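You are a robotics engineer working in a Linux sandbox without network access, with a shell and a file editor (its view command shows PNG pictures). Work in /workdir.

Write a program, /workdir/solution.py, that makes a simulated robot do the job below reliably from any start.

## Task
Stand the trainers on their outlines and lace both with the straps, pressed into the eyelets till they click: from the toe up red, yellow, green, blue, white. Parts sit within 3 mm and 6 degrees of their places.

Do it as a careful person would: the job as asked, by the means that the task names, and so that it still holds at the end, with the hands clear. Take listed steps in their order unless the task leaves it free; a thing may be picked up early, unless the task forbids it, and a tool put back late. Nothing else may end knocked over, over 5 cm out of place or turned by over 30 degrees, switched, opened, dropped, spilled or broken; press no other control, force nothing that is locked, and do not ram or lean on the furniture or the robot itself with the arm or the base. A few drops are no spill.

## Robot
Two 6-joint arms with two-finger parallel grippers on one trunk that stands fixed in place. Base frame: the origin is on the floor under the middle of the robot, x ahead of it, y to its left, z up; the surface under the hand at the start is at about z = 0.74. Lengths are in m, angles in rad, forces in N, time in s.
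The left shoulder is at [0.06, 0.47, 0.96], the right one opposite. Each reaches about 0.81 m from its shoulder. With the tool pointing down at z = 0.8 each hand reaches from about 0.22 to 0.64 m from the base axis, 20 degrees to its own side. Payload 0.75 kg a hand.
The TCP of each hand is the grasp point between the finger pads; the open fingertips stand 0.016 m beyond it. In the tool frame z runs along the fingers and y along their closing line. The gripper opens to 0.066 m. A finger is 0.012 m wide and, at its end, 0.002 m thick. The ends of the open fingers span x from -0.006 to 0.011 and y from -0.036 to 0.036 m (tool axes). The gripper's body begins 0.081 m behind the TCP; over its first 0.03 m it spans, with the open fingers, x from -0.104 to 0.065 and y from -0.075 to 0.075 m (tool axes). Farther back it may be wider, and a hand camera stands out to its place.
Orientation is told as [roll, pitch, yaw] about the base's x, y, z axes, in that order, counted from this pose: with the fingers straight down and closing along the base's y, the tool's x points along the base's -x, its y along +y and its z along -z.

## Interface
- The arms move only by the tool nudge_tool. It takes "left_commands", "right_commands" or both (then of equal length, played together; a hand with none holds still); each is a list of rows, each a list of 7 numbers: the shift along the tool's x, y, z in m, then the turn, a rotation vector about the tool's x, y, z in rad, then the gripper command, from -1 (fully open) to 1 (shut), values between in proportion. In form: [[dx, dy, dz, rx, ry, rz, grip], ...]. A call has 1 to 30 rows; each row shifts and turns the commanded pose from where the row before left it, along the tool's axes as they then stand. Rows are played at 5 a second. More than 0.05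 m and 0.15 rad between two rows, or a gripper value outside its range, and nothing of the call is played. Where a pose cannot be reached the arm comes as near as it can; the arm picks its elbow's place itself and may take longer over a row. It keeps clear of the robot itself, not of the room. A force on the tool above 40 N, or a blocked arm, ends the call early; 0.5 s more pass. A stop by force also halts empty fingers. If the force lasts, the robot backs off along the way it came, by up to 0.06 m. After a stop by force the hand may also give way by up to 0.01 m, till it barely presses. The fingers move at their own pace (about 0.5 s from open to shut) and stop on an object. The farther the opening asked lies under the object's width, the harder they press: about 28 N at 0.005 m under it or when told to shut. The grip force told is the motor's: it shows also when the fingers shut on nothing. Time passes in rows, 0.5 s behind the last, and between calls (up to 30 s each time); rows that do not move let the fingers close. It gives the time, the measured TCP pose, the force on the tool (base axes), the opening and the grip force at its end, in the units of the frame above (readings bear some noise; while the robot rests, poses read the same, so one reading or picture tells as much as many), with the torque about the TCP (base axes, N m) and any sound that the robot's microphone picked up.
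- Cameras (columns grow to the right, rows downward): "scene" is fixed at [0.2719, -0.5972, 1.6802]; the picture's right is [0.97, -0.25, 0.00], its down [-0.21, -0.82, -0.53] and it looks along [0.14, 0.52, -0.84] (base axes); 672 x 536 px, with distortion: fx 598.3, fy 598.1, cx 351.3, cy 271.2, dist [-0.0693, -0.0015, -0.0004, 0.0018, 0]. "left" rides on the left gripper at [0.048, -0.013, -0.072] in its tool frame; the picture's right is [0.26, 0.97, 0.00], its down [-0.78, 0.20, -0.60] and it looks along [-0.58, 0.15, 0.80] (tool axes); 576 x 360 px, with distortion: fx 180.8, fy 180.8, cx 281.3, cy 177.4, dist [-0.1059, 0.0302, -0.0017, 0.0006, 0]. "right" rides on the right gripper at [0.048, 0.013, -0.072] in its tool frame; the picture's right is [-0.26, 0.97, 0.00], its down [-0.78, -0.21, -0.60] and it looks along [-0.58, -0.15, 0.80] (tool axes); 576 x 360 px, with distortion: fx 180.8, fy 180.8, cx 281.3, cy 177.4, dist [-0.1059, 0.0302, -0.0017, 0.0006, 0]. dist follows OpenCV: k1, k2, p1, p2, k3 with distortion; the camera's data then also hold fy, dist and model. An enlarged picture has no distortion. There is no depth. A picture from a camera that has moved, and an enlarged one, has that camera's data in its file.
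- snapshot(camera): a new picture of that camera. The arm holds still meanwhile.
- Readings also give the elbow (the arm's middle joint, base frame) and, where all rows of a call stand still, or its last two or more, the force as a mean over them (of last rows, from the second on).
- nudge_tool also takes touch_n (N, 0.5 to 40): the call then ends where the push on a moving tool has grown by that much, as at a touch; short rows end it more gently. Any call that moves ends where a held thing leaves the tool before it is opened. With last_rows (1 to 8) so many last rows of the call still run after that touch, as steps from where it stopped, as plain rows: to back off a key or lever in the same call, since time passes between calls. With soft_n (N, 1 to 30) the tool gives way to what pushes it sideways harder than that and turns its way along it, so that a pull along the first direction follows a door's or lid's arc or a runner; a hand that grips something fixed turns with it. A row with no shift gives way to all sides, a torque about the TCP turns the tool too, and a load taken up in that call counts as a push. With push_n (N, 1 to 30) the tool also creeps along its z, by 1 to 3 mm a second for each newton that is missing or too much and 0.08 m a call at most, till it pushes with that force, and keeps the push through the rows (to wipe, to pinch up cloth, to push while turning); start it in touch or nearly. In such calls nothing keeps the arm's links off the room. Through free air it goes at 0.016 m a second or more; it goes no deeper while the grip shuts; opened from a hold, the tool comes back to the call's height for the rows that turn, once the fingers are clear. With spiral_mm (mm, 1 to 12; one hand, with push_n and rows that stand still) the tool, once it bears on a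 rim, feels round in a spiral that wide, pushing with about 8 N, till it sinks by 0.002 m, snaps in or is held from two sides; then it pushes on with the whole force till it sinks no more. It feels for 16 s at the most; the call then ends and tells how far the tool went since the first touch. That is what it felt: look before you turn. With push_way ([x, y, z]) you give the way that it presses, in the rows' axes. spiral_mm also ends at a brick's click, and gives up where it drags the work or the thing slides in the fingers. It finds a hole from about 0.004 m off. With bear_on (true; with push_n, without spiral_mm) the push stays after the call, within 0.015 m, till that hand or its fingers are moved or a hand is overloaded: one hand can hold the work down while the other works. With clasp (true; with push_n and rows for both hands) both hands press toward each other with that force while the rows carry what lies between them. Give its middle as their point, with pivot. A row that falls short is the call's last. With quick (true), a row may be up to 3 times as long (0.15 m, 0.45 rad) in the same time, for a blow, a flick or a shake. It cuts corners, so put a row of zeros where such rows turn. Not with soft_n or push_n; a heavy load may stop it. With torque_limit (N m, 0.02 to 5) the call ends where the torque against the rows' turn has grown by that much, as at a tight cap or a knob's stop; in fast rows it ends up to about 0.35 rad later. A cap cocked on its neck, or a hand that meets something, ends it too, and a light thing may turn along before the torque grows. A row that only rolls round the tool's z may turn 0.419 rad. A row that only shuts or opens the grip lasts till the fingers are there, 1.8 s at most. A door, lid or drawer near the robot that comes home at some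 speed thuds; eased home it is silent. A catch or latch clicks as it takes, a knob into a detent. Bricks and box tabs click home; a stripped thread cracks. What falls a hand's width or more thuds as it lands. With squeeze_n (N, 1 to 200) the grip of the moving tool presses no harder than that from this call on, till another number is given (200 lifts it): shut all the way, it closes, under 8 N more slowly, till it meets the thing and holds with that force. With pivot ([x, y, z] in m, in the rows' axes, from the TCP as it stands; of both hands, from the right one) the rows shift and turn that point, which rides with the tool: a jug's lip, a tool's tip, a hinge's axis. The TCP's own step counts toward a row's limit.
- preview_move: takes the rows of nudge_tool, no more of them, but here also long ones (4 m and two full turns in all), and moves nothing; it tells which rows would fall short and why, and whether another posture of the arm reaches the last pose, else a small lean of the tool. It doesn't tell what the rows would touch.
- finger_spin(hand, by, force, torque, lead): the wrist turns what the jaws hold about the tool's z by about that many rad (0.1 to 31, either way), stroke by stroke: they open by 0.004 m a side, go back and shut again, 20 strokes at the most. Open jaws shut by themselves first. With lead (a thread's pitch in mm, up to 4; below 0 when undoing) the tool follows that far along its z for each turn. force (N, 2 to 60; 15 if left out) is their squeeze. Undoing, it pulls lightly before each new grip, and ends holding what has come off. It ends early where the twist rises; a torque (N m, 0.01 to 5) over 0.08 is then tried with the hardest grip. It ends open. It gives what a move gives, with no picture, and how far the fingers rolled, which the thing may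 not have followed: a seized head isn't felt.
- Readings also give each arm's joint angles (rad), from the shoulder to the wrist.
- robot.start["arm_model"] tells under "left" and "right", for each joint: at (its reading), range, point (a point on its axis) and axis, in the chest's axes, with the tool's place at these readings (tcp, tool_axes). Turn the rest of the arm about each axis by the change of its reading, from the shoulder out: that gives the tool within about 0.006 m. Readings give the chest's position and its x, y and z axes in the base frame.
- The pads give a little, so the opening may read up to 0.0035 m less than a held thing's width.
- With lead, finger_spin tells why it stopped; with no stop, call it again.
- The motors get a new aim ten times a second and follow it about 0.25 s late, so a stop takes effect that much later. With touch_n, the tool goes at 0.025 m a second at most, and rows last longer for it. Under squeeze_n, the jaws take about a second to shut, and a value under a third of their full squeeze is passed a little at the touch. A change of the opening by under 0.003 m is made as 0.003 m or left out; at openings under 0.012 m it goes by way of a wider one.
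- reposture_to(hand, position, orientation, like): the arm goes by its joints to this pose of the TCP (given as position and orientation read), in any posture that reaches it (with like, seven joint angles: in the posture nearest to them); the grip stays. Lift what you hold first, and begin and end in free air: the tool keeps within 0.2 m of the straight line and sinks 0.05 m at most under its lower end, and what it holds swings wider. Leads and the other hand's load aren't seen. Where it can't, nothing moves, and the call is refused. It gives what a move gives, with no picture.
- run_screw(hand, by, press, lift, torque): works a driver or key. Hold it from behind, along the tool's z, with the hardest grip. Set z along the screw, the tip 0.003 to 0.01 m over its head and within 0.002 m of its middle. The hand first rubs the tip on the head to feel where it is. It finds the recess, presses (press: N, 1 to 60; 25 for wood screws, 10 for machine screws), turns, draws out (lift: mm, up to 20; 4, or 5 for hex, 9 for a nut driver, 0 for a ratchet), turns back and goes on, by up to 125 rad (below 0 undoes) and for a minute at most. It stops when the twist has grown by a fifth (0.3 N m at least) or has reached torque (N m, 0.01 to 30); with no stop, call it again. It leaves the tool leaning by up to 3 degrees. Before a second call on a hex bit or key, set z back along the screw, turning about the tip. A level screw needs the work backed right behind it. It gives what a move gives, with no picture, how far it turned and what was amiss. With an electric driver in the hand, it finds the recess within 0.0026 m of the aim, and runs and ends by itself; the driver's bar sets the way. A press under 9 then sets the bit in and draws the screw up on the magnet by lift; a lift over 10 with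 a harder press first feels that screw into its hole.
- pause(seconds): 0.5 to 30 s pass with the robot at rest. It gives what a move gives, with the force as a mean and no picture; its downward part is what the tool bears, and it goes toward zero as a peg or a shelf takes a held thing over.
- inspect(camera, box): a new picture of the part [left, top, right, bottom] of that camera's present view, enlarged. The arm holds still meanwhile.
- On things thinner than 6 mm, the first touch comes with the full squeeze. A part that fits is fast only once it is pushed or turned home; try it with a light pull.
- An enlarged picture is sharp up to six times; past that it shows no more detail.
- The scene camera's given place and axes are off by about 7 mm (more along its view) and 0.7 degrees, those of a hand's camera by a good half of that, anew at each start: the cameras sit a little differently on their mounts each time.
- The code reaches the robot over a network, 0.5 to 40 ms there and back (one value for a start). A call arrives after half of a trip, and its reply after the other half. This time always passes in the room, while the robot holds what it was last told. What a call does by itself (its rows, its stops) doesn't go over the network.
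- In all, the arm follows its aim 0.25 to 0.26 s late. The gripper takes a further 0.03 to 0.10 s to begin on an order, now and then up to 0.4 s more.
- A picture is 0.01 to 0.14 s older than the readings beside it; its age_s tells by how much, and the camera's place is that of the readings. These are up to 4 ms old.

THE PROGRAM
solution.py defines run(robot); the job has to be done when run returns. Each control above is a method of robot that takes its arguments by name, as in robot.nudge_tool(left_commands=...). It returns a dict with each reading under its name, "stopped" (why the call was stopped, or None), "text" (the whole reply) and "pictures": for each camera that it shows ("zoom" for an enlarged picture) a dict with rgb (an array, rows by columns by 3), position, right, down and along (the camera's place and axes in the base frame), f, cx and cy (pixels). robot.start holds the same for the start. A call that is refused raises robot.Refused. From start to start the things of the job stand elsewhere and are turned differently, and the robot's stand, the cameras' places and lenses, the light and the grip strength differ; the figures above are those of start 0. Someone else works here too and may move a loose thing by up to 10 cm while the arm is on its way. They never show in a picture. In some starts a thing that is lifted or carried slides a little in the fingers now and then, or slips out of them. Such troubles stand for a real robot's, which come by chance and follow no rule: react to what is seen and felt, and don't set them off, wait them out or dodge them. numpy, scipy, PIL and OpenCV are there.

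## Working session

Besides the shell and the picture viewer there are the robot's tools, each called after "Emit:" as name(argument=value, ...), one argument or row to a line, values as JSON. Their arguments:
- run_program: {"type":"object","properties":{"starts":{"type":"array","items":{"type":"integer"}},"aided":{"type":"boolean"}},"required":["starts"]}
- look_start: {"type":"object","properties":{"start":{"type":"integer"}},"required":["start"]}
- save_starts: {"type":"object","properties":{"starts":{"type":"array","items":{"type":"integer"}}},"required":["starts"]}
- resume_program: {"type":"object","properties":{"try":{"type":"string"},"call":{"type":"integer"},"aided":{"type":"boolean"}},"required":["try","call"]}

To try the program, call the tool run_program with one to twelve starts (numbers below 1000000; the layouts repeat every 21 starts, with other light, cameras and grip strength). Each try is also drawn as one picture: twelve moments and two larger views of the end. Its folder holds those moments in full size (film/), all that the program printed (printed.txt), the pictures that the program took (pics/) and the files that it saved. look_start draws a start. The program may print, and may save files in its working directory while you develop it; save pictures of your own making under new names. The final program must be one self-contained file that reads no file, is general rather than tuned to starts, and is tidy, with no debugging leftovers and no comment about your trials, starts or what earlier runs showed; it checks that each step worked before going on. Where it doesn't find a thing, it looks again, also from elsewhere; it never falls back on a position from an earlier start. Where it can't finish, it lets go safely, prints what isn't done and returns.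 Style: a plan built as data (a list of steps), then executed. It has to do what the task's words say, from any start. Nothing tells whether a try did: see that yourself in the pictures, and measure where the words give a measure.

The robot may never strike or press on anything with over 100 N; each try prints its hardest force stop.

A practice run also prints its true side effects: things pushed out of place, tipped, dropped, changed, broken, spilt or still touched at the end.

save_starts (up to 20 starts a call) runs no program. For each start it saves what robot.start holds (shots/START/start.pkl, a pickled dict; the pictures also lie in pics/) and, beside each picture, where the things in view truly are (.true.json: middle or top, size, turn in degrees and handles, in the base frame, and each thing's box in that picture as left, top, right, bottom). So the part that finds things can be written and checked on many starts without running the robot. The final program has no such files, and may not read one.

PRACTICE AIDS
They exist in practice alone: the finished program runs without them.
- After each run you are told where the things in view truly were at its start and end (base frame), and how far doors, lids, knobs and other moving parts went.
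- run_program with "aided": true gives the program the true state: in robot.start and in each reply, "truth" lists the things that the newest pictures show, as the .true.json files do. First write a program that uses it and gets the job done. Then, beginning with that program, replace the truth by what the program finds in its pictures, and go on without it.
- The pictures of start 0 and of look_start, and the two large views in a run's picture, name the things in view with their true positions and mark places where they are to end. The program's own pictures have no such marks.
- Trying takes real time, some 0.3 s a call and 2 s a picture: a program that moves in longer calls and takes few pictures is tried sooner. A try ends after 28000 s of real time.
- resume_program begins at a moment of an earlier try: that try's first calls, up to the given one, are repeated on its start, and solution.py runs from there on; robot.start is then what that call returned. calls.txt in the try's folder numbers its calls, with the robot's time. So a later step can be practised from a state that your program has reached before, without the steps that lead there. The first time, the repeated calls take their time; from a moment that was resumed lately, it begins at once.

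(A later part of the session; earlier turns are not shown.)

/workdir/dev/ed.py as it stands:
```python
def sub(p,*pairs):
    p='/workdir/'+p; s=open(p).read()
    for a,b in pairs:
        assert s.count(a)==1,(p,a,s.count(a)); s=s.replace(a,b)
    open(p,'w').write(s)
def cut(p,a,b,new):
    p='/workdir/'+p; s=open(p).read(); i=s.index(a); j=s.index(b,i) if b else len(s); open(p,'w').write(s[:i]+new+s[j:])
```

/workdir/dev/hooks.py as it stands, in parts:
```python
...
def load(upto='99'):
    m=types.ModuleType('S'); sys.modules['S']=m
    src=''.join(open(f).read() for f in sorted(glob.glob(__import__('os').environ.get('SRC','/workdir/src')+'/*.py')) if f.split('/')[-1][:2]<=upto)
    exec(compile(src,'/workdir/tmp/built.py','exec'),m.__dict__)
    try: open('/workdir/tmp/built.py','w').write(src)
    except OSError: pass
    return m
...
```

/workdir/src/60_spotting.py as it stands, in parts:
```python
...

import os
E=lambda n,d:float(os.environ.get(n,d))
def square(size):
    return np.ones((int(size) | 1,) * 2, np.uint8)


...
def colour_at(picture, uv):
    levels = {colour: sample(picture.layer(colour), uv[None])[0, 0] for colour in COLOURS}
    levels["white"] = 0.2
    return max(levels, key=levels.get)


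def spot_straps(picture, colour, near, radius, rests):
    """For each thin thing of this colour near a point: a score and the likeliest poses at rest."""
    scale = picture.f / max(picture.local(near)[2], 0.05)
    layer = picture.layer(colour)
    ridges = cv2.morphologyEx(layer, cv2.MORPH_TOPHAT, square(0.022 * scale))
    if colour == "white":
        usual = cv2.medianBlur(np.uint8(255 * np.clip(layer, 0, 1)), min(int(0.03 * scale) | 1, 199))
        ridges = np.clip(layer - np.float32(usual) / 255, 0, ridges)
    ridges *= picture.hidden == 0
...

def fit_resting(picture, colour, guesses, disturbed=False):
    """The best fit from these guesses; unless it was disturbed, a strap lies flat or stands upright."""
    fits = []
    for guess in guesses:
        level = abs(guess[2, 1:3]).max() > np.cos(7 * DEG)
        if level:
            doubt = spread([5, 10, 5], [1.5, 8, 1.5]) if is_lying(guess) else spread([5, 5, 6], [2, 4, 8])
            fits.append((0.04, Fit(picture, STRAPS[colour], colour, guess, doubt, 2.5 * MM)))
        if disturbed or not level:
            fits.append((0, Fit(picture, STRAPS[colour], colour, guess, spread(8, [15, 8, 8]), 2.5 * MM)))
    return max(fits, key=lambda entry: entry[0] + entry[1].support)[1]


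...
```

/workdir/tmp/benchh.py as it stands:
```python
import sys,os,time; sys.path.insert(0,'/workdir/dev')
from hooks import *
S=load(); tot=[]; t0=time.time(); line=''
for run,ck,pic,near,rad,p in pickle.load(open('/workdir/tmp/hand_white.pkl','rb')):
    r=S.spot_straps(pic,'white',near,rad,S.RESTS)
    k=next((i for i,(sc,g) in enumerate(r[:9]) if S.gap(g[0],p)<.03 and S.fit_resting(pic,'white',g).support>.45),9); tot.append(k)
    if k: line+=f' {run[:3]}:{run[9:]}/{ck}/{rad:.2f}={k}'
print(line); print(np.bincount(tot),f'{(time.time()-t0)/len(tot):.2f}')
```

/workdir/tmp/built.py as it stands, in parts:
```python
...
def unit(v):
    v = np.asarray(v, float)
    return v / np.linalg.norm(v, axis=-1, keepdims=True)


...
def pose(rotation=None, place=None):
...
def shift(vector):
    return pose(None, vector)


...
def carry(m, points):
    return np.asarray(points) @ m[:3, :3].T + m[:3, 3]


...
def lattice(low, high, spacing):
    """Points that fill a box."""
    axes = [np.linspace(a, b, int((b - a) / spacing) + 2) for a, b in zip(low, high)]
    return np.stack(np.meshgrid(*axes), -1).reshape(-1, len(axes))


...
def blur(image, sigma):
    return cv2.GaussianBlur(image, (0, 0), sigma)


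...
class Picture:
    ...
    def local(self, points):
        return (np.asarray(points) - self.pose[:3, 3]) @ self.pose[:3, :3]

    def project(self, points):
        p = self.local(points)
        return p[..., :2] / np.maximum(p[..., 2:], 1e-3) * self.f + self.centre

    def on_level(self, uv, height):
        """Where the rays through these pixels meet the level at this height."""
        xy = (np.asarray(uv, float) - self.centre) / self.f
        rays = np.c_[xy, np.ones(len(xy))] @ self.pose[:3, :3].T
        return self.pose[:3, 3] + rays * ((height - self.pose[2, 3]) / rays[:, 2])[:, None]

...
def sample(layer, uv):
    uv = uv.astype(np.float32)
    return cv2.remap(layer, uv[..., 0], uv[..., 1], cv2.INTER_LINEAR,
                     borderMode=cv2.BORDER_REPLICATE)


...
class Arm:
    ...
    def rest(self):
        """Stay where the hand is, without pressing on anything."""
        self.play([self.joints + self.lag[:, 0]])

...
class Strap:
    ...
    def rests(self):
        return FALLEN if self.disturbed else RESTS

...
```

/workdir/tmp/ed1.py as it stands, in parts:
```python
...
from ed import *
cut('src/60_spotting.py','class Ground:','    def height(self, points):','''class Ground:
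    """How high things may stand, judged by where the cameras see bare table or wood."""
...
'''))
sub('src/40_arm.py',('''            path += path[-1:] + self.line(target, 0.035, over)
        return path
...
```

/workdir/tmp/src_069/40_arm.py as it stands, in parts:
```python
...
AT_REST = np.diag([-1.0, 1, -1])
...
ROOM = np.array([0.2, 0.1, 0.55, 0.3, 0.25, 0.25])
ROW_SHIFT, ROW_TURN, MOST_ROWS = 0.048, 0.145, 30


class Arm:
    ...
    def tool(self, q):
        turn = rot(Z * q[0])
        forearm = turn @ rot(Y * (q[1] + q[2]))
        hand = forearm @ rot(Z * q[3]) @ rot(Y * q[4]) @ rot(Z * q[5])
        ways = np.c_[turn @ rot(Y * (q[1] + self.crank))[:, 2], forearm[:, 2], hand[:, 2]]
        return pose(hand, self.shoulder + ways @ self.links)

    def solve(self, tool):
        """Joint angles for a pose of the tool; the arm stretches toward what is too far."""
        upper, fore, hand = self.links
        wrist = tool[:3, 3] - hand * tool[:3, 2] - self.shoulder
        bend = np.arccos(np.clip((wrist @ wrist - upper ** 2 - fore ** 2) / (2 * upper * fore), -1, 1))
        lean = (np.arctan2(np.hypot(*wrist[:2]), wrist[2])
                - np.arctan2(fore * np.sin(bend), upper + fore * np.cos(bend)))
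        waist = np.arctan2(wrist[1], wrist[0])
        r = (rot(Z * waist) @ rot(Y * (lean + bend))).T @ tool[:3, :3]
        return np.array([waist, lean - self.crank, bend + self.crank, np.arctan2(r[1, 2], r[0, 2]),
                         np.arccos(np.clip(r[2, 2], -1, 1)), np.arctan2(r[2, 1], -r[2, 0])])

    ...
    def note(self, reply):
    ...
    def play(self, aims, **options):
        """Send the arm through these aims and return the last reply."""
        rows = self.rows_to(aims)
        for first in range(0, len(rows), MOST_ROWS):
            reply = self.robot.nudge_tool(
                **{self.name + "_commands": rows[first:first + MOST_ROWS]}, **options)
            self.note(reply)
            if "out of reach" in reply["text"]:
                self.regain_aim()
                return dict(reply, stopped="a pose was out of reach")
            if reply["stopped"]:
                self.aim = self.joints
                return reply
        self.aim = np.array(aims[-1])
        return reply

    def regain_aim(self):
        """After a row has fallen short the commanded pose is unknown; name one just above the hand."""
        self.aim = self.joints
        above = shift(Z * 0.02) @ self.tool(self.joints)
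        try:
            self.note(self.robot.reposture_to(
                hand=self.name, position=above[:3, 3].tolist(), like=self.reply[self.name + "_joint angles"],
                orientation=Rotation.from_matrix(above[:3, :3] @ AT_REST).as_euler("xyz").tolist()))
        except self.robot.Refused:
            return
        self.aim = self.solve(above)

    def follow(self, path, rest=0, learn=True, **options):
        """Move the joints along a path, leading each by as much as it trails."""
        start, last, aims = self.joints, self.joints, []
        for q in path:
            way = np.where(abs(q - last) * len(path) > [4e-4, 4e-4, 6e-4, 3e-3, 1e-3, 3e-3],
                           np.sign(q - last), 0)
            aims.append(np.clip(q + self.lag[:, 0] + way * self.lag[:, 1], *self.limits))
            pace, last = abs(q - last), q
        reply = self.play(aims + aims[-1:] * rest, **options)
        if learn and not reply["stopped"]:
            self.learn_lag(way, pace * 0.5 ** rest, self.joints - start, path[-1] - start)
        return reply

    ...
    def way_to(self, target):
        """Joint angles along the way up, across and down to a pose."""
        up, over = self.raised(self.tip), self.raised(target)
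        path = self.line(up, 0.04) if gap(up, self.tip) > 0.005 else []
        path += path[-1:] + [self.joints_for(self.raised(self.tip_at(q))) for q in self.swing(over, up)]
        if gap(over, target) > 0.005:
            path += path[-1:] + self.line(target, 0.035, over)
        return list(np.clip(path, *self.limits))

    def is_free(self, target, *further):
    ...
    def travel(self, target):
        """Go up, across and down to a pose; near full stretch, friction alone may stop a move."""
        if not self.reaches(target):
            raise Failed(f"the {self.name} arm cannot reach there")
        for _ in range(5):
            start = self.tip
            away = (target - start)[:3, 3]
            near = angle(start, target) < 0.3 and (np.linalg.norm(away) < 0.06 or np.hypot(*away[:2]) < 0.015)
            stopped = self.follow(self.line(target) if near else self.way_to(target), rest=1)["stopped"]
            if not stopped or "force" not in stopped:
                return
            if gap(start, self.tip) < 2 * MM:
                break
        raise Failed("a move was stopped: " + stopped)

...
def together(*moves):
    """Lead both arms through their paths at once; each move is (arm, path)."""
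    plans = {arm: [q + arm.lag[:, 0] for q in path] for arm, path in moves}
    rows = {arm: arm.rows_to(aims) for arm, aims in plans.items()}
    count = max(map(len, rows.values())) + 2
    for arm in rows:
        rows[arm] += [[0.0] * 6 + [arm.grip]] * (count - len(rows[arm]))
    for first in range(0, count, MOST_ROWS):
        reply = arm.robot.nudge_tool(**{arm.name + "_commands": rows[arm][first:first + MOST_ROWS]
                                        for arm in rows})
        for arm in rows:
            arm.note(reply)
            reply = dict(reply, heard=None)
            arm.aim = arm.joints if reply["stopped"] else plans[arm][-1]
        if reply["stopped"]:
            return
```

```bash
cd /workdir; cp -r src tmp/src_072x; python3 - <<'E'
import sys; sys.path.insert(0,'dev')
from ed import *
sub('src/60_spotting.py',("import os\nE=lambda n,d:float(os.environ.get(n,d))\n",""))
cut('src/60_spotting.py','def spot_straps','def fit_resting','''def ridges(picture, colour, width):
    """The picture's things of a colour that are narrower than so many pixels."""
    return cv2.morphologyEx(picture.layer(colour), cv2.MORPH_TOPHAT, square(width)) * (picture.hidden == 0)


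def specks(picture, colour, scale):
    """The pixels at which something of this colour and about a block's size stands out."""
    relief = ridges(picture, colour, 0.022 * scale) / 0.2
    if colour == "white":
        layer = picture.layer(colour)
        usual = cv2.medianBlur(np.uint8(255 * np.clip(layer, 0, 1)), min(int(0.03 * scale) | 1, 199))
        relief = np.clip(layer - np.float32(usual) / 255, 0, 0.2 * relief) / 0.07
    heat = blur(cv2.morphologyEx(np.minimum(relief, 2), cv2.MORPH_OPEN, square(3.5 * MM * scale)), 3 * MM * scale)
    return np.argwhere((heat == cv2.dilate(heat, square(0.014 * scale))) & (heat > 0.5))[:, ::-1]


def spot_straps(picture, colour, near, radius, rests):
    """For each thin thing of this colour near a point: a score and the likeliest poses at rest."""
    white = colour == "white"
    scale = picture.f / max(picture.local(near)[2], 0.05)
    peaks = specks(picture, colour, scale)
    peaks = peaks[np.linalg.norm((picture.on_level(peaks, near[2]) - near)[:, :2], axis=1) < radius]
    relief = blur(ridges(picture, colour, (0.007 if white else 0.022) * scale), 0.4 * MM * scale)
    full = 0.02 + (0.27 * picture.layer(colour) if white else 0.55 * relief)
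    middles = np.array([lump.mean(0) for lump in STRAPS[colour].lumps])
    middles = np.array([carry(rest, middles) for rest in rests]) + Z * white * 2 * MM
    blocks = middles[:, 0]
    nudges = lattice([-4 * MM] * 2, [4 * MM] * 2, 1.2 * MM) * scale
    weights = np.ones(middles.shape[:2])
    weights[np.ix_(rests[:, 2, 2] > 0.9, [2, 7])] = 0
    weights[:, 0] = not white
    found = []
    for peak in peaks:
        if colour_at(picture, peak) != colour:
            continue
        places = picture.on_level(np.tile(peak, (len(rests), 1)), blocks[:, 2])
        inside = picture.project(middles + (places - blocks)[:, None])
        along = unit(inside[:, [1]] - inside[:, [6]]) * 8 * MM * scale
        across = along[..., ::-1] * [1, -1]
        band = inside[:, [4, 9]]
        beside = np.hstack([band + across, band - across, inside[:, [1]] + along, inside[:, [6]] - along])
        on, off = (sample(relief, uv.reshape(1, -1, 2) + nudges[:, None]).reshape(len(nudges), *uv.shape[:2])
                   for uv in (inside, beside))
        on, off = (np.minimum(levels / full[peak[1], peak[0]], 1) for levels in (on, off))
        scores = (on * weights).sum(2) / weights.sum(1) - 0.7 * off.mean(2) - 0.3 * off.max(2)
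        best = np.argsort(-scores.max(0))[:4 + len(rests) // 100]
        places = picture.on_level(peak + nudges[scores.argmax(0)[best]], blocks[best, 2])
        found.append((scores.max(), [shift(p - blocks[k]) @ rests[k] for p, k in zip(places, best)]))
    found.sort(key=lambda entry: -entry[0])
    return [(score, poses) for k, (score, poses) in enumerate(found)
            if score > 0.3 and all(gap(poses[0], other[0]) > 0.03 for _, other in found[:k])]


''')
E
(python3 tmp/bench.py white | tail -12 > tmp/b1.txt &) ; python3 tmp/benchh.py | tail -22; sleep 5; cat tmp/b1.txt; cat dev/tracer.py
```

```text
 062:43/15/0.18=9 062:55/15/0.09=9 062:55/15/0.18=2 072:40/16/0.18=9 072:40/16/0.18=9 072:40/16/0.18=9 072:40/16/0.18=9 072:40/16/0.18=9 072:40/16/0.18=9 072:40/16/0.18=9 072:40/16/0.18=9 072:40/16/0.18=9 072:40/16/0.18=2 072:40/16/0.18=9
[51  0  2  0  0  0  0  0  0 12] 0.29
"""wrap the program's functions to log and draw what they do"""
from hooks import *
def instrument(S,save=True):
    T=[0.0]
    def wrap(owner,name,after):
        f=getattr(owner,name)
        def g(*a,**k):
            try: r=f(*a,**k)
            except S.Failed as e: print(f'{T[0]:.0f}s',name,'FAILED',e); raise
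            try: m=after(r,*a,**k)
            except Exception as e: m='(tracer: %r)'%e
            if m: print(f'{T[0]:.0f}s',name,m,flush=True)
            return r
        setattr(owner,name,g)
    def note(r,a,reply):
        T[0]=reply['t']
        if reply.get('stopped') or reply.get('heard'): return f"{a.name} {reply.get('heard','')} {(reply['stopped'] or '')[:90]} F {a.force}"
    wrap(S.Arm,'note',note)
    LOG=[]
    def fol(r,a,path,*x,**k):
        LOG.append((a.name,np.array(path),a.aim.copy(),a.joints.copy(),a.lag.copy(),x,k,a.opening)); 
        if save and len(LOG)%10==0: pickle.dump(LOG,open('moves.pkl','wb'))
    wrap(S.Arm,'follow',fol)
    def ov(p,items,name):
        if save: overlay(S,p,items,f'{T[0]:03.0f}s_{name}')
    wrap(S,'find_fingers',lambda r,a:f'{a.name} {r} {(a.mount[:3,3]*1e3).round(1)}')
    def sv(r,robot):
        if save: N[0]+=1; cv2.imwrite(f'o{N[0]:03d}_scene.jpg',r.rgb[...,::-1]); pickle.dump(dict(rgb=r.rgb,f=r.f,cx=r.centre[0],cy=r.centre[1],pose=r.pose,hidden=r.hidden),open(f'scene{N[0]:03d}.pkl','wb'))
    wrap(S,'survey',sv)
    wrap(S,'spot_board',lambda r,p:'None' if r is None else f'{r[:2,3]} {np.degrees(S.yaw_of(r)):.1f}')
    wrap(S,'fit_eyelets',lambda r,p,e,*a,**k:ov(p,[(e,r.pose)],f'eye{r.support*100:.0f}_{r.count}'))
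    def lo(r,a,O,Tt):
        if not Tt: ov(O[-1].picture,[(S.Outline(a.side>0),O[-1].pose)],'outline')
        else: return f'{np.degrees(a.offsets).round(1)} {r[:3,3]} {np.degrees(S.yaw_of(r)):.1f} n={len(O)}'
    wrap(S,'learn_offsets',lo)
    wrap(S.Trainer,'find',lambda r,t:six(S,t.place,t.pose))
    wrap(S.Trainer,'take',lambda r,t:f'{r} w{t.arm.opening} {t.arm.reply[t.arm.name+"_finger_force"]}N '+six(S,t.pose@t.grasp,t.arm.tip))
    wrap(S.Trainer,'carry_to',lambda r,t,w,*a,**k:f'{r} z{(w[2,3]-t.place[2,3])*1e3:.0f} '+six(S,w,t.pose)+' grip '+six(S,t.pose@t.grasp,t.arm.tip))
    return wrap,ov

def gname(S,g):
    z=g.held[:3,2]; y=g.held[:3,1]
    kind='poke' if g in S.POKES else 'fork' if g in S.FORKS else 'pin' if g.width<.003 else 'band' if g.width<.004 else 'ends' if abs(y[0])>.9 else 'hgt' if abs(y[2])>.9 else 'wid'
    return f"{'L' if g.laces else 'S'}-{kind} slant{np.degrees(np.arctan2(-z[1],-z[2])):.0f} lean{np.degrees(np.arcsin(z[0])):.0f} flip{np.sign(y.sum()):.0f} askew{np.degrees(S.angle(g.held,g.tip)):.0f}"
def where(S,p): return f'{p[:3,3].round(3)} yaw{np.degrees(S.yaw_of(p)):.0f} up{p[:3,2].round(2)}'
def instrument_straps(S,wrap,ov):
    last={'g':S.GRASPS['red'][0]}
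    init=S.Fit.__init__
    def finit(f,picture,shape,stuff,*a,**k):
        init(f,picture,shape,stuff,*a,**k)
        if stuff in S.COLOURS:
            if last.get('fit') is None or last['fit'].picture is not picture or f.support>=last['fit'].support: last['fit']=f
    S.Fit.__init__=finit
    def show(s,name):
        f=last.pop('fit',None)
        if f is None: return 'nofit'
        h=f.picture.hidden; f.picture.hidden=0*h
        ov(f.picture,[(s.solid,f.pose)],f'{s.colour}_{name}{f.support*100:.0f}'); f.picture.hidden=h
        return f'sup {f.support:.2f}/{f.count}'
    wrap(S.Strap,'scene_hints',lambda r,s,a:(last.pop('fit',0),f'{s.name} {[list(p[:2].round(3)) for p in r[:4]]}'.replace('np.float64',''))[1])
    wrap(S,'has_ends',lambda r,*a:None if r else 'False')
    wrap(S.Strap,'confirm',lambda r,s,p,g:f'{r} {show(s,"seek")} '+where(S,s.pose if r else g[0]))
    wrap(S.Strap,'seek_near',lambda r,s,p,*a:None if r else f'False {p.round(3)}')
    pinch=S.Strap.close_in
    def pin(s,g,o):
        last['g']=g; k=s.kerbs.intrusion(S.carry(s.pose@g.tip,S.FINGER_ENDS[g.width]))*1e3 if s.kerbs and g.width else -99
        print(f'   grasp {gname(S,g)} trouble {s.trouble(s.pose@g.tip):.2f} kerb {k:.1f} jams {s.jams}'); return pinch(s,g,o)
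    S.Strap.close_in=pin
    wrap(S.Arm,'shove',lambda r,a,w:f'{w.round(2)} F{a.force}')
    wrap(S.Strap,'track',lambda r,s:f'{r} {show(s,"track")} '+six(S,s.pose@last["g"].tip,s.arm.tip))
    def hold(r,s,*a,**k):
        last['h']=f'{r is not None} w{s.arm.opening*1e3:.1f} {show(s,"hold")} '+six(S,S.inverse(last["g"].held),S.inverse(s.held))
        if 'also' not in k: return last['h']
    wrap(S.Strap,'check_hold',hold)
    wrap(S.Arm,'is_free',lambda r,a,t,*x:None if r else f'False {where(S,t)}')
    wrap(S.Arm,'ease',lambda r,a,w,s:f'{w[2]*1e3:.0f} -> {r*1e3:.1f}' if abs(w[2])>1.5*(abs(w[0])+abs(w[1])) else None)
    for n in ('pinch','lift','lever','withstands_pull'): wrap(S.Strap,n,lambda r,s,*g:f'{r} w{s.arm.opening*1e3:.1f}')
    wrap(S.Strap,'put_aside',lambda r,s:f'{r} {where(S,s.pose)}')
    wrap(S.Strap,'measure',lambda r,s:'None' if r is None else f'{(r[:3]*1e3).round(1)} {np.degrees(r[3:]).round(1)} {"shoe" if s.eyelets_seen else "BLIND"} '+six(S,s.trainer.place,s.trainer.pose)+' hold '+last['h'])
    for n in ('thread','press'): wrap(S.Strap,n,lambda r,s,*a:f'{r} '+six(S,s.seat,s.arm.tip@S.inverse(s.held))+f' F{s.arm.force}')
    def seated(r,s,*a):
        f=last.get('fit'); return f'{s.colour} {r} '+six(S,s.seat,f.pose)+' '+show(s,'seated')
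    wrap(S.Strap,'is_seated',seated)
    wrap(S.Trainer,'way_home',lambda r,t:f'{(r[:2]*1e3).round(1)}')
    wrap(S.Cell,'mend',lambda r,c,side:f'MEND {side} done {c.trainers[side].laced}')
    wrap(S.Cell,'missing',lambda r,c,side:f'{side} {r} clicks {[t.arm.clicks for t in c.trainers.values()]}')
```

```bash
cd /workdir; cat runs/0[5-7]*/printed.txt | grep -E '^[0-9]+s note' | sed -E 's/^[0-9]+s note (left|right) //; s/F \[.*//; s/[0-9.]+/N/g' | sort | uniq -c | sort -rn | head -20; grep -n "out of reach\|fall short\|blocked" runs/072_start45/calls.txt | head -5; python3 - <<'E'
import pickle
s=pickle.load(open('/workdir/shots/0/start.pkl','rb')); print(s['arm_model']['left']['range'])
E
```

```text
    286 snap  
    120  stopped in row N (right hand): the force on the tool passed its limit at N N (the reading 
     59  stopped in row N (left hand): the force on the tool passed its limit at N N (the readings 
     24  stopped in row N (right hand): the held thing left the tool; the commanded pose is now the 
     22  stopped in row N (left hand): the held thing left the tool; the commanded pose is now the  
     19 pop  
      6 snap stopped in row N (left hand): the force on the tool passed its limit at N N (the readings 
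      4  stopped in row N (left hand): the force on the tool passed its limit at N N (the reading 
      4  stopped (right hand): the force on the tool passed its limit at N N (the readings are fro 
      2 thud stopped in row N (left hand): the held thing left the tool; the commanded pose is now the 
      2 snap stopped in row N (right hand): the force on the tool passed its limit at N N (the reading 
      2  stopped in row N (right hand): the force on the tool passed its limit at N N (the readin 
      1 thud stopped in row N (right hand): the held thing left the tool; the commanded pose is now th 
      1 thud  
      1  stopped in row N (left hand): the arm was blocked; the commanded pose is now the measured 
[[-3.05433, 3.05433], [-1.81514, 1.22173], [0.0, 0.0], [0.03491, 3.10669], [-3.05433, 3.05433], [-1.8326, 2.19911], [-3.05433, 3.05433]]
```

```bash
cd /workdir; cat tmp/snaps.py; cat tmp/lg.sh; python3 tmp/snaps.py 072 | cut -c1-200 | head -120
```

```text
import sys,glob,re,numpy as np
rows=[]
for f in sorted(sum((glob.glob(f'/workdir/runs/{r}_*/printed.txt') for r in sys.argv[1].split(',')),[])):
    L=[re.sub(' +',' ',l.strip()).replace('[ ','[').replace(' ]',']') for l in open(f,errors='ignore') if l.strip()]
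    col='?'
    for i,l in enumerate(L):
        m=re.search(r'scene_hints (\w+)',l)
        if m: col=m[1]
        if ' press None' in l:
            j=i-1; snap=''
            while ' measure ' not in L[j] and 'pinch' not in L[j]:
                if 'snap' in L[j]: snap='S'+L[j].split('F ')[1]
                if ' pop' in L[j]: snap+='P'
                j-=1
            before=L[j]
            if 'snap' in L[j-1]: snap='early'+L[j-1].split('F ')[1]
            k=i+1; ev=[]
            while k<len(L) and not re.search(r' (thread|press) ',L[k]): ev.append(L[k]); k+=1
            rise=[e.split('-> ')[1] for e in ev if ' ease ' in e][:1]
            ms=[e for e in ev if ' measure ' in e][:1]
            wp=[e.split()[2][0] for e in ev if 'withstands' in e]
            pop=any(' pop' in e for e in ev); late=any(' snap' in e for e in ev)
            rows.append((f.split('/')[-2][2:].replace('_start',':'),l.split()[0],col[:3],snap,re.search(r'\[.*?\] \[.*?\]',before)[0] if '[' in before else '',rise,re.search(r'\[.*?\] \[.*?\] \w+ \[.*?\]',ms[0])[0] if ms and '[' in ms[0] else '',''.join(wp),'POP'*pop+'late'*late))
good=[r for r in rows if r[3] and r[7][:1]=='T' and not r[8]]
print(len(rows),'presses',len(good),'good')
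for r in rows:
    if r not in good or len(sys.argv)>2: print(*r)
rs=np.array([float(r[5][0]) for r in good]); print('rise of good',np.percentile(rs,[0,10,25,50,75,90,100]))
V=np.array([[float(x) for x in re.findall(r'-?\d+\.\d*',r[6])][:6] for r in good if r[6]]); print(np.percentile(V,[0,5,25,50,75,95,100],axis=0).round(1))
#!/bin/bash
# lg.sh run from [to] [width]: condensed log
grep -v '^$' /workdir/runs/$1/printed.txt | sed -n "/checkpoint $2 /,/checkpoint ${3:-99} /p" | sed 's/  */ /g; s/\[ /[/g; s/ \]/]/g; s/the force on the tool passed its limit at \([0-9]*\) N (the readings\?/\1N/; s/stopped in row \([0-9]*\) ([a-z]* hand):/stop r\1/; s/; the commanded pose is now the//' | cut -c1-${4:-150}
98 presses 77 good
2:110 157s red  [0.9 -0.7 5.3] [-1. -0.5 0.8] ['7.7'] [-0.1 -1. 12.4] [-0.2 -0.3 1.4] shoe [0.1 2.1 -1.8] F 
2:110 166s red  [1.7 -0.4 5.4] [-1.7 -0.5 0.] ['8.4'] [1.4 -0.1 13.4] [-1. -0.3 0.2] shoe [-0.1 2.1 -2.] F late
2:110 176s red S[6.6 9.9 32.1] [0.2 -0.4 1.3] [-0.8 0.5 -0.3] ['3.9'] [-0. -0.5 0.1] [-1.7 -0.1 -0.1] shoe [-1.4 0.7 0.9] T POP
2:110 501s yel S[13.9 -16.2 22.2] [0.5 -0.8 1.5] [-2. -0.5 0.6] ['1.0'] [0.2 -0.3 -0.] [-1.2 0.3 0.2] shoe [-0.7 1.9 -0.5] T late
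2:40 308s yel  [1.4 -2.4 6.1] [0.2 0.2 -0.5] ['8.7'] [0. -2.4 14.2] [0.5 1. -0.4] shoe [0.8 1.4 -2.6] F 
2:40 318s yel  [2.2 -1.5 6.] [0.2 0.3 -0.2] ['7.3'] [1. -1.6 13.4] [-0. 1.1 0.2] shoe [0.8 1.7 -2.6] F late
2:40 595s blu  [-1.8 -0.9 5.1] [-0.4 0.6 0.1] ['3.1'] [-0.4 -0.1 8.] [-0. 0.4 0.5] shoe [-1.8 0.2 -3.4] F late
2:42 213s red S[1.1 -3.7 29.4] [-0.1 -1. 1.] [-0.7 -0.3 0.4] ['1.2'] [0.1 -0.9 0.] [-1.2 0. 0.3] shoe [-1.2 1.4 -1.7] T POP
2:64 457s gre  [0.5 1.2 3.5] [0.2 0.4 0.4] ['4.4'] [-1.4 2.9 6.5] [-11.9 -5.1 5.6] shoe [2. -3.1 -1.6] F 
2:64 890s whi  [0. -1.2 4.1] [0.7 -1.1 0.4] ['3.5'] [0.5 -0.8 7.7] [0.3 0.1 0.7] shoe [1.1 0.9 -2.4] F late
2:67 854s whi  [-0.3 1.3 4.2] [2.1 0.5 0.1] ['10.7'] [-1.4 -0.3 16.3] [1.7 0.7 0.2] shoe [0.6 2.5 -2.2] F late
2:81 181s red  [0.4 -1.7 5.5] [-0.5 -0.3 0.4] ['6.9'] [0.3 -1.7 8.3] [-0.6 -0.5 0.] shoe [1.1 1.2 -2.9] F 
2:81 190s red  [1.3 -1.6 5.9] [-0.4 -0.7 -0.4] ['7.5'] [1. -1.3 13.1] [-0.1 -0.5 -0.1] shoe [2.1 1.1 -3.1] F late
2:81 201s red S[6.8 7. 31.4] [0.2 -0.9 1.2] [-0.4 -0.2 -0.8] ['1.6'] [-0.1 -0.9 0.] [-1.5 -0.3 -0.5] shoe [0.2 -0.4 -1.7] T POP
2:81 308s red  [1.4 -2.7 7.1] [-0.4 -0.3 -0.2] ['9.2'] [2.3 -2.9 16.] [-0.3 -0.5 -0.2] shoe [2.6 -0.4 -2.8] F late
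2:81 385s red  [-0.7 -1.8 6.1] [-0.1 0.1 -0.3] ['8.8'] [-1.4 -4.1 15.5] [-0.8 0.2 -0.5] shoe [0.3 -0.9 -3.1] F 
2:81 394s red  [-0.3 -2. 6.1] [0.6 0.5 0.3] ['8.7'] [-0.9 -3.3 15.2] [0.3 0.3 0.1] shoe [0.7 -1.2 -3.1] F late
2:81 488s yel  [0.8 -2.5 6.5] [-0.5 -0. 0.2] ['8.6'] [1.6 -3.2 14.3] [-0.5 0.3 0.9] shoe [2.4 0.4 -2.8] F 
2:81 498s yel  [0.8 -2.2 6.1] [-0.4 -0. 0.1] ['6.2'] [-0.1 -2.5 12.1] [-0.4 0.6 1.] shoe [3. 0.6 -2.6] F 
2:81 509s yel  [0.4 -1.8 5.6] [0.2 -0.1 -0.1] ['6.7'] [-0.6 -1.8 12.2] [1.1 -0.2 0.5] shoe [2.7 0.3 -3.1] F 
2:81 519s yel  [1.1 -0.7 4.3] [-0.3 0.3 -0.] ['7.1'] [0.1 -0.8 8.7] [0.3 1.5 0.1] shoe [2.7 0.3 -2.9] F late
rise of good [-0.3  0.3  0.6  1.1  2.1  3.4  5. ]
[[-0.5 -2.  -2.3 -3.9 -4.1 -1.6]
 [-0.3 -1.3 -1.1 -2.8 -0.3 -1. ]
 [-0.1 -1.1 -0.4 -1.9 -0.1 -0.4]
 [ 0.  -1.  -0.2 -1.6  0.   0. ]
 [ 0.  -0.9 -0.1 -1.1  0.1  0.4]
 [ 0.1 -0.6  0.   1.5  0.3  0.8]
 [ 0.3  0.9  0.4  7.8  1.2  7.1]]
```

```bash
cd /workdir; for r in 072_start110 072_start42 072_start81; do echo "=== $r"; grep -v '^$' runs/$r/printed.txt | sed 's/  */ /g; s/\[ /[/g; s/ \]/]/g' | grep -B9 -A2 ' pop' | cut -c1-170; done
```

```text
=== 072_start110
171s measure [-0.6 0.4 10.6] [1. 0. 0.1] shoe [0.2 2.4 -2.] [0.4 -0.2 -0.9] hold True w15.0 sup 0.92/243 [0.3 -0.1 -0.7] [-0.8 -2. 2.2]
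174s measure [0.2 -0.4 1.3] [-0.8 0.5 -0.3] shoe [0.1 2.4 -2.3] [0.4 -0.2 -0.7] hold True w15.0 sup 0.76/223 [0.3 0. -0.7] [-1.7 -1.8 2.]
175s note right snap F [6.6 9.9 32.1]
176s press None [0.5 -1.2 -0.7] [-0.5 -0.7 -0.3] F[-4.3 -2.7 -1.2]
177s ease 8 -> 3.9
177s measure [-0. -0.5 0.1] [-1.7 -0.1 -0.1] shoe [-1.4 0.7 0.9] [-0. 0.9 -0.9] hold True w15.0 sup 0.72/209 [0.2 -0. 0.1] [-2.3 -1.2 2.2]
179s ease -5 -> 3.6
179s measure [0. -0.5 0.2] [-2. -0.2 -0.3] shoe [1.5 1.4 -2.1] [0.1 -0.5 -1.1] hold True w15.0 sup 0.70/196 [0.2 -0.2 0.] [-3.8 -1.4 2.]
179s withstands_pull True w15.0
181s note right pop F [-0.3 0.2 -2.1]
182s thread True [2.6 21.4 13.2] [-2.3 -0.4 -0.3] F[11.6 14.9 -8.6]
186s is_seated red False [0.2 -0.8 -4.6] [0.5 2.5 0.3] sup 0.07/14
--
486s ease 30 -> 30.9
486s check_hold True w15.0 sup 0.99/294 [-0. -0.4 -0.7] [-1.6 0.5 -0.]
486s lift True w15.0
492s measure [-0.6 12.1 23.8] [-4.8 -0.1 -1.5] shoe [0.5 2. -1.6] [0.1 -0.2 -0.5] hold True w14.7 sup 0.94/227 [0.3 -3.9 -0.4] [-5.9 0.8 -1.8]
494s measure [-1.5 6.7 15.9] [0.2 -0.4 0.1] shoe [0.5 2.1 -1.8] [0.1 -0.1 -0.5] hold True w14.7 sup 0.94/250 [0.2 -4.1 -0.4] [-5.8 0.6 -1.6]
496s measure [-1. -1. 11.9] [0.3 0.1 0.2] shoe [0.7 2. -1.8] [0.1 -0.1 -0.5] hold True w14.7 sup 0.93/241 [0.2 -4.1 -0.4] [-5.5 0.5 -1.3]
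497s measure [-1.2 0.4 9.3] [-0. -0.2 0.1] shoe [0.9 2.2 -1.4] [0.1 -0.1 -0.5] hold True w14.7 sup 0.94/256 [0.2 -4.1 -0.4] [-5.6 0.4 -1.1]
499s measure [0.5 -0.8 1.5] [-2. -0.5 0.6] shoe [1. 1.9 -1.7] [0.1 -0.5 -0.4] hold True w14.7 sup 0.89/227 [0.2 -4.7 -0.2] [-7.8 0.1 -0.6]
500s note left snap F [13.9 -16.2 22.2]
501s note left pop F [-3.3 5.2 -2.4]
501s press None [0.8 2.2 -6.7] [-1.2 0.1 0.6] F[-3.3 5.2 -2.4]
503s ease 8 -> 1.0
=== 072_start42
208s measure [0.1 0.5 11.9] [0.2 -0.2 0.1] shoe [1.2 0.8 -2.7] [0.2 -0.5 -0.4] hold True w14.8 sup 0.95/244 [0.3 0. -0.4] [-1.5 0.1 -1.6]
210s measure [-0.1 -1. 1.] [-0.7 -0.3 0.4] shoe [0.2 1.3 -2.9] [0.1 -0.2 -0.5] hold True w14.8 sup 0.82/239 [0.3 0. -0.3] [-1.8 0. -1.7]
212s note left snap F [1.1 -3.7 29.4]
213s press None [-0.3 -1. -0.5] [-0.1 -0.1 0.2] F[-5.7 8.4 -1.1]
214s ease 8 -> 1.2
214s measure [0.1 -0.9 0.] [-1.2 0. 0.3] shoe [-1.2 1.4 -1.7] [0. 0.1 -0.5] hold True w14.8 sup 0.75/217 [0.2 -0. 0.3] [-3.1 0.3 -1.7]
215s ease -2 -> 1.4
215s measure [0.1 -0.9 0.] [-1.2 0.1 -0.1] shoe [-0.8 1.6 -2.9] [0.1 -0.3 -0.2] hold True w14.8 sup 0.76/221 [0.3 -0. 0.2] [-3.6 0. -1.9]
215s withstands_pull True w14.8
217s note left pop F [-1.5 2.3 -1.3]
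219s thread True [-0.6 21.6 11.2] [-1.1 -0.1 -0.1] F[11.7 -18.6 -9.1]
222s is_seated red False [1.3 0.1 -4.9] [-28.9 -1.3 0.] sup 0.05/9
=== 072_start81
197s measure [-0.1 -0.9 11.4] [0.3 -0.5 0.1] shoe [2. 0.8 -3.1] [-0.2 -0.4 -0.8] hold True w14.8 sup 0.93/226 [-0.1 -1.1 0.6] [-1.4 -1. 1.9]
199s measure [0.2 -0.9 1.2] [-0.4 -0.2 -0.8] shoe [2.6 1.5 -2.9] [-0. -0.6 -0.6] hold True w14.8 sup 0.80/204 [0. -1.2 0.6] [-1.7 -0.9 1.5]
200s note right snap F [6.8 7. 31.4]
201s press None [-0.3 0.2 -1.7] [-0.1 -0.6 -1.1] F[-1.1 -0.4 0.1]
202s ease 8 -> 1.6
202s measure [-0.1 -0.9 0.] [-1.5 -0.3 -0.5] shoe [0.2 -0.4 -1.7] [-0.4 -0.2 -1.] hold True w14.8 sup 0.76/177 [-0. -2.4 2.2] [-3.3 -0.6 1.7]
204s ease -3 -> 1.3
204s measure [-0.1 -1. -0.] [-1.7 -0.3 -0.7] shoe [2.3 0. -2.9] [-0. -0.5 -1.3] hold True w14.8 sup 0.76/178 [-0. -2.5 2.1] [-3.4 -0.6 1.5]
204s withstands_pull True w14.8
207s note right pop F [-0.6 -1.2 -0.2]
208s thread True [1. 19. 16.3] [-1.8 -1.1 -0.9] F[11.6 15.3 -8.9]
211s is_seated red False [1. -3.4 -9.9] [3.1 -0.1 0.2] sup 0.09/17
```

```bash
cd /workdir; python3 - <<'E'
import glob,re
for f in sorted(glob.glob('runs/0[4-7]*/printed.txt')):
    L=[re.sub(' +',' ',l.strip()).replace('[ ','[').replace(' ]',']') for l in open(f,errors='ignore') if l.strip()]
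    col='?'
    for i,l in enumerate(L):
        m=re.search(r'scene_hints (\w+)',l)
        if m: col=m[1]
        if re.search(r'note \w+ pop',l):
            ms=[x for x in L[max(i-8,0):i] if ' measure [' in x]
            print(f.split('/')[1],col,'|',L[i-1][:34],'|',l[:44],'|',ms[-1].split('hold True')[-1][:70] if ms else '')
E
```

```text
041_start8 red | 189s measure [-0. -0.9 0.2] [-1.6  | 201s note right pop F [2.3 3.4 5.9] |  w14.7 sup 0.80/198 [0.1 -4.5 -0.2] [-7.9 -1.2 1.2]
042_start8 red | 189s measure [-0. -0.9 0.2] [-1.6  | 202s note right pop F [-0.8 -0.5 7.1] |  w14.7 sup 0.80/198 [0.1 -4.5 -0.2] [-7.9 -1.2 1.2]
047_start8 red | 211s measure [-0.2 -1. -0.1] [-2.2 | 212s note right pop F [-6.4 -9.4 -1.1] |  w14.7 sup 0.78/192 [0. -4.7 0.] [-9.7 -1.8 -2.8]
049_start8 yellow | 300s measure [-0.8 0.3 11.5] [0.2  | 307s note right pop F [-1.7 -0.2 7.5] |  w14.7 sup 0.93/246 [-0.2 3.1 -1.2] [-0.1 -0.5 0.9]
050_start8 yellow | 300s measure [-0.8 0.3 11.5] [0.2  | 307s note right pop F [-1.4 -0.2 6.3] |  w14.7 sup 0.93/246 [-0.2 3.1 -1.2] [-0.1 -0.5 0.9]
051_start8 yellow | 300s measure [-0.8 0.3 11.5] [0.2  | 307s note right pop F [-0.9 0.5 6.5] |  w14.7 sup 0.93/246 [-0.2 3.1 -1.2] [-0.1 -0.5 0.9]
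059_start10 red | 223s press None [-0. -0.5 -0.2] [- | 224s note right pop F [0. -0.1 -8.4] |  w14.7 sup 0.83/228 [0.2 -0.2 -0.7] [-3.7 -2. 1.8]
059_start10 red | 236s measure [0.2 -0.9 0.5] [-1.9  | 237s note right pop F [-1.8 1.4 8.2] |  w15.0 sup 0.79/213 [0.4 -0.8 -0.5] [-6.2 -2.3 2.5]
059_start6 red | 338s withstands_pull True w14.8 | 340s note right pop F [1. -2.4 -1.3] |  w14.8 sup 0.79/192 [0. -0.8 -0.2] [-5.6 -1.1 1.4]
060_start27 white | 915s measure [-0.4 1.1 5.4] [8.5 - | 918s note left pop F [-13.4 17.9 3.9] |  w15.2 sup 0.55/160 [0.1 -0.9 1.] [5. -1. 3.7]
062_start43 red | 186s withstands_pull True w14.8 | 190s note right pop F [11. 12.8 -7.6] |  w14.8 sup 0.80/202 [-0. -0.6 -0.2] [-4.1 -0.7 0.7]
062_start43 blue | 684s withstands_pull True w14.8 | 686s note right pop F [5.1 5.4 -4.8] |  w14.8 sup 0.63/199 [0.3 -0.6 -0.6] [-2.5 -0.9 -0.3]
062_start46 blue | 643s measure [1. -0.4 3.3] [-0.8 0 | 644s note right pop F [-10.7 -13.2 6.3] |  w14.7 sup 0.85/253 [-0.2 -2.6 -0.7] [-3.6 -0.5 1.6]
062_start60 red | 212s withstands_pull True w15.1 | 215s note right pop F [-1.9 -2.6 0.5] |  w15.1 sup 0.73/189 [0.2 0. -0.2] [-1.1 -1.3 2.8]
062_start89 red | 157s withstands_pull True w15.0 | 159s note right pop F [-1.3 -0.5 -1.1] |  w15.0 sup 0.71/207 [-0. -0.1 -0.3] [-4. -1. 2.2]
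064_start89 ? | =========== LIVE 160 | 163s note right pop F [-1. -0.7 -0.3] | 
065_start89 ? | 158s measure None | 163s note right pop F [-0.4 -0.3 4.4] | 
066_start89 ? | 172s measure [-0.3 -0.7 -0.1] [-2. | 174s note right pop F [-1.6 -2.4 -0.8] |  w15.0 sup 0.72/204 [-0.2 -0.4 0.3] [-6. -0.4 2.2]
067_start89 ? | 175s measure [-0.2 -0.8 -0.] [-1.7 | 176s note right pop F [0. 0.7 -1.5] |  w15.0 sup 0.71/208 [0.2 -0.8 -0.3] [-3.8 -1.6 2.9]
072_start110 red | 179s withstands_pull True w15.0 | 181s note right pop F [-0.3 0.2 -2.1] |  w15.0 sup 0.70/196 [0.2 -0.2 0.] [-3.8 -1.4 2.]
072_start110 yellow | 500s note left snap F [13.9 -16.2  | 501s note left pop F [-3.3 5.2 -2.4] |  w14.7 sup 0.89/227 [0.2 -4.7 -0.2] [-7.8 0.1 -0.6]
072_start42 red | 215s withstands_pull True w14.8 | 217s note left pop F [-1.5 2.3 -1.3] |  w14.8 sup 0.76/221 [0.3 -0. 0.2] [-3.6 0. -1.9]
072_start81 red | 204s withstands_pull True w14.8 | 207s note right pop F [-0.6 -1.2 -0.2] |  w14.8 sup 0.76/178 [-0. -2.5 2.1] [-3.4 -0.6 1.5]
```

```bash
cd /workdir; python3 - <<'E'
import sys; sys.path.insert(0,'dev')
from ed import *
sub('src/40_arm.py',
('''    def solve(self, tool):
        """Joint angles for a pose of the tool; the arm stretches toward what is too far."""''',
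'''    def solve(self, tool, least_bend=0.0):
        """Joint angles for a pose of the tool; the arm stretches toward what is too far."""'''),
('''(2 * upper * fore), -1, 1))
''','''(2 * upper * fore), -1, np.cos(least_bend)))
'''),
('''            if "out of reach" in reply["text"]:
                self.regain_aim()
                return dict(reply, stopped="a pose was out of reach")''',
'''            if "out of reach" in reply["text"] or self.is_overstretched():
                self.regain_aim()
                return dict(reply, stopped=OUT_OF_REACH)'''),
('ROW_SHIFT, ROW_TURN, MOST_ROWS = 0.048, 0.145, 30\n','ROW_SHIFT, ROW_TURN, MOST_ROWS = 0.048, 0.145, 30\nOUT_OF_REACH = "a pose was out of reach"\n'),
('''            if not stopped or "force" not in stopped:
                return
            if gap(start, self.tip) < 2 * MM:''','''            if not stopped or "held thing" in stopped:
                return
            if gap(start, self.tip) < 2 * MM:'''),
('''        """Joint angles along the way up, across and down to a pose."""''',
 '''        """Joint angles along the way up, across and down to a pose; in between, the elbow stays bent."""'''),
('''        return list(np.clip(path, *self.limits))
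''','''        path = np.clip(path, *self.limits)
        for k, q in enumerate(path):
            least = min(self.crank + 0.35, self.joints[2] + 0.06 * (k + 1), path[-1, 2] + 0.06 * (len(path) - k - 1))
            if q[2] < least:
                q[:] = self.solve(self.tool(q), least - self.crank)
        return list(np.clip(path, *self.limits))
'''),
('''        if reply["stopped"]:
            return

''','''        for arm in rows:
            if arm.is_overstretched():
                arm.regain_aim()
                return
        if reply["stopped"]:
            return

'''))
cut('src/40_arm.py','    def regain_aim','    def follow','''    def is_overstretched(self):
        """Whether the elbow has gone through the straight position."""
        return self.reply[self.name + "_joint angles"][3] < self.crank - 0.02

    def regain_aim(self):
        """After a row has fallen short the commanded pose is unknown; name one just above the hand."""
        self.aim = self.joints
        aim = self.solve(shift(Z * 0.02) @ self.tool(self.joints), 0.5)
        above = self.tool(aim)
        try:
            self.note(self.robot.reposture_to(
                hand=self.name, position=above[:3, 3].tolist(), like=np.insert(aim, 2, 0).tolist(),
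                orientation=Rotation.from_matrix(above[:3, :3] @ AT_REST).as_euler("xyz").tolist()))
        except self.robot.Refused:
            return
        self.aim = aim

''')
E
sed -n '/^def together/,$p' src/40_arm.py; grep -n "stopped\|overstre" src/70_trainer.py; cat dev/e24.py; tail -40 runs/072_start45/calls.txt | cut -c1-150 | head -50; ls runs/072_start45/*.pkl runs/072_start97/*.pkl | head -40
```

```text
def together(*moves):
    """Lead both arms through their paths at once; each move is (arm, path)."""
    plans = {arm: [q + arm.lag[:, 0] for q in path] for arm, path in moves}
    rows = {arm: arm.rows_to(aims) for arm, aims in plans.items()}
    count = max(map(len, rows.values())) + 2
    for arm in rows:
        rows[arm] += [[0.0] * 6 + [arm.grip]] * (count - len(rows[arm]))
    for first in range(0, count, MOST_ROWS):
        reply = arm.robot.nudge_tool(**{arm.name + "_commands": rows[arm][first:first + MOST_ROWS]
                                        for arm in rows})
        for arm in rows:
            arm.note(reply)
            reply = dict(reply, heard=None)
            arm.aim = arm.joints if reply["stopped"] else plans[arm][-1]
        for arm in rows:
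            if arm.is_overstretched():
                arm.regain_aim()
                return
        if reply["stopped"]:
            return


from e6 import *
@guarded
def run(robot):
    f=glob.glob('/workdir/runs/062_start46/ck13*')[0]; c,k=pickle.load(open(f,'rb')); attach(c,Rec(robot))
    for a in c.arms.values(): a.note(dict(robot.start,heard=None)); a.set_opening(a.opening); a.regain_aim()
    c.arms['right'].clicks-=1
    LIMIT[0]=robot.start['t']+400
    try: print(S.carry_out(c,*S.PLAN[k]))
    except Stop: print('too long')
602 705.8 s preview_move
603 705.8 s preview_move
604 705.9 s preview_move
605 706.9 s nudge_tool
606 709.2 s nudge_tool
607 709.9 s nudge_tool
608 710.7 s nudge_tool
609 711.4 s nudge_tool
610 713.5 s nudge_tool
611 715.2 s nudge_tool
612 716.3 s nudge_tool
613 717.0 s nudge_tool
614 717.9 s nudge_tool
615 718.6 s nudge_tool
616 720.5 s nudge_tool
617 720.5 s preview_move
618 722.6 s nudge_tool
619 722.6 s inspect
620 722.8 s inspect
621 729.6 s nudge_tool
622 731.1 s nudge_tool
623 732.8 s nudge_tool
624 734.5 s nudge_tool
625 736.3 s nudge_tool
626 738.0 s nudge_tool
627 738.1 s preview_move
628 739.3 s nudge_tool
629 740.2 s reposture_to
630 740.2 s inspect
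631 740.3 s inspect
632 741.3 s nudge_tool
633 742.0 s nudge_tool
634 742.8 s nudge_tool
635 743.5 s nudge_tool
636 744.2 s nudge_tool
637 745.0 s nudge_tool
638 745.7 s nudge_tool
639 746.5 s nudge_tool
640 747.2 s nudge_tool
641 748.0 s nudge_tool
runs/072_start45/ck01_call4_t4.50.pkl
runs/072_start45/ck02_call17_t13.30.pkl
runs/072_start45/ck03_call34_t30.60.pkl
runs/072_start45/ck04_call65_t55.80.pkl
runs/072_start45/ck05_call83_t79.10.pkl
runs/072_start45/ck06_call116_t106.70.pkl
runs/072_start45/ck07_call129_t115.90.pkl
runs/072_start45/ck08_call162_t152.30.pkl
runs/072_start45/ck09_call218_t220.50.pkl
runs/072_start45/ck10_call260_t266.90.pkl
runs/072_start45/ck11_call315_t345.00.pkl
runs/072_start45/ck12_call349_t384.70.pkl
runs/072_start45/ck13_call391_t430.30.pkl
runs/072_start45/ck14_call428_t475.90.pkl
runs/072_start45/ck15_call482_t550.50.pkl
runs/072_start45/ck16_call546_t639.40.pkl
runs/072_start45/moves.pkl
runs/072_start45/rec.pkl
runs/072_start45/scene001.pkl
runs/072_start45/scene053.pkl
runs/072_start97/ck01_call4_t4.60.pkl
runs/072_start97/ck02_call15_t13.10.pkl
runs/072_start97/ck03_call32_t32.00.pkl
runs/072_start97/ck04_call67_t61.50.pkl
runs/072_start97/ck05_call85_t85.20.pkl
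runs/072_start97/ck06_call125_t122.00.pkl
runs/072_start97/ck07_call136_t130.60.pkl
runs/072_start97/moves.pkl
runs/072_start97/rec.pkl
runs/072_start97/scene001.pkl
runs/072_start97/scene059.pkl
runs/072_start97/scene229.pkl
```

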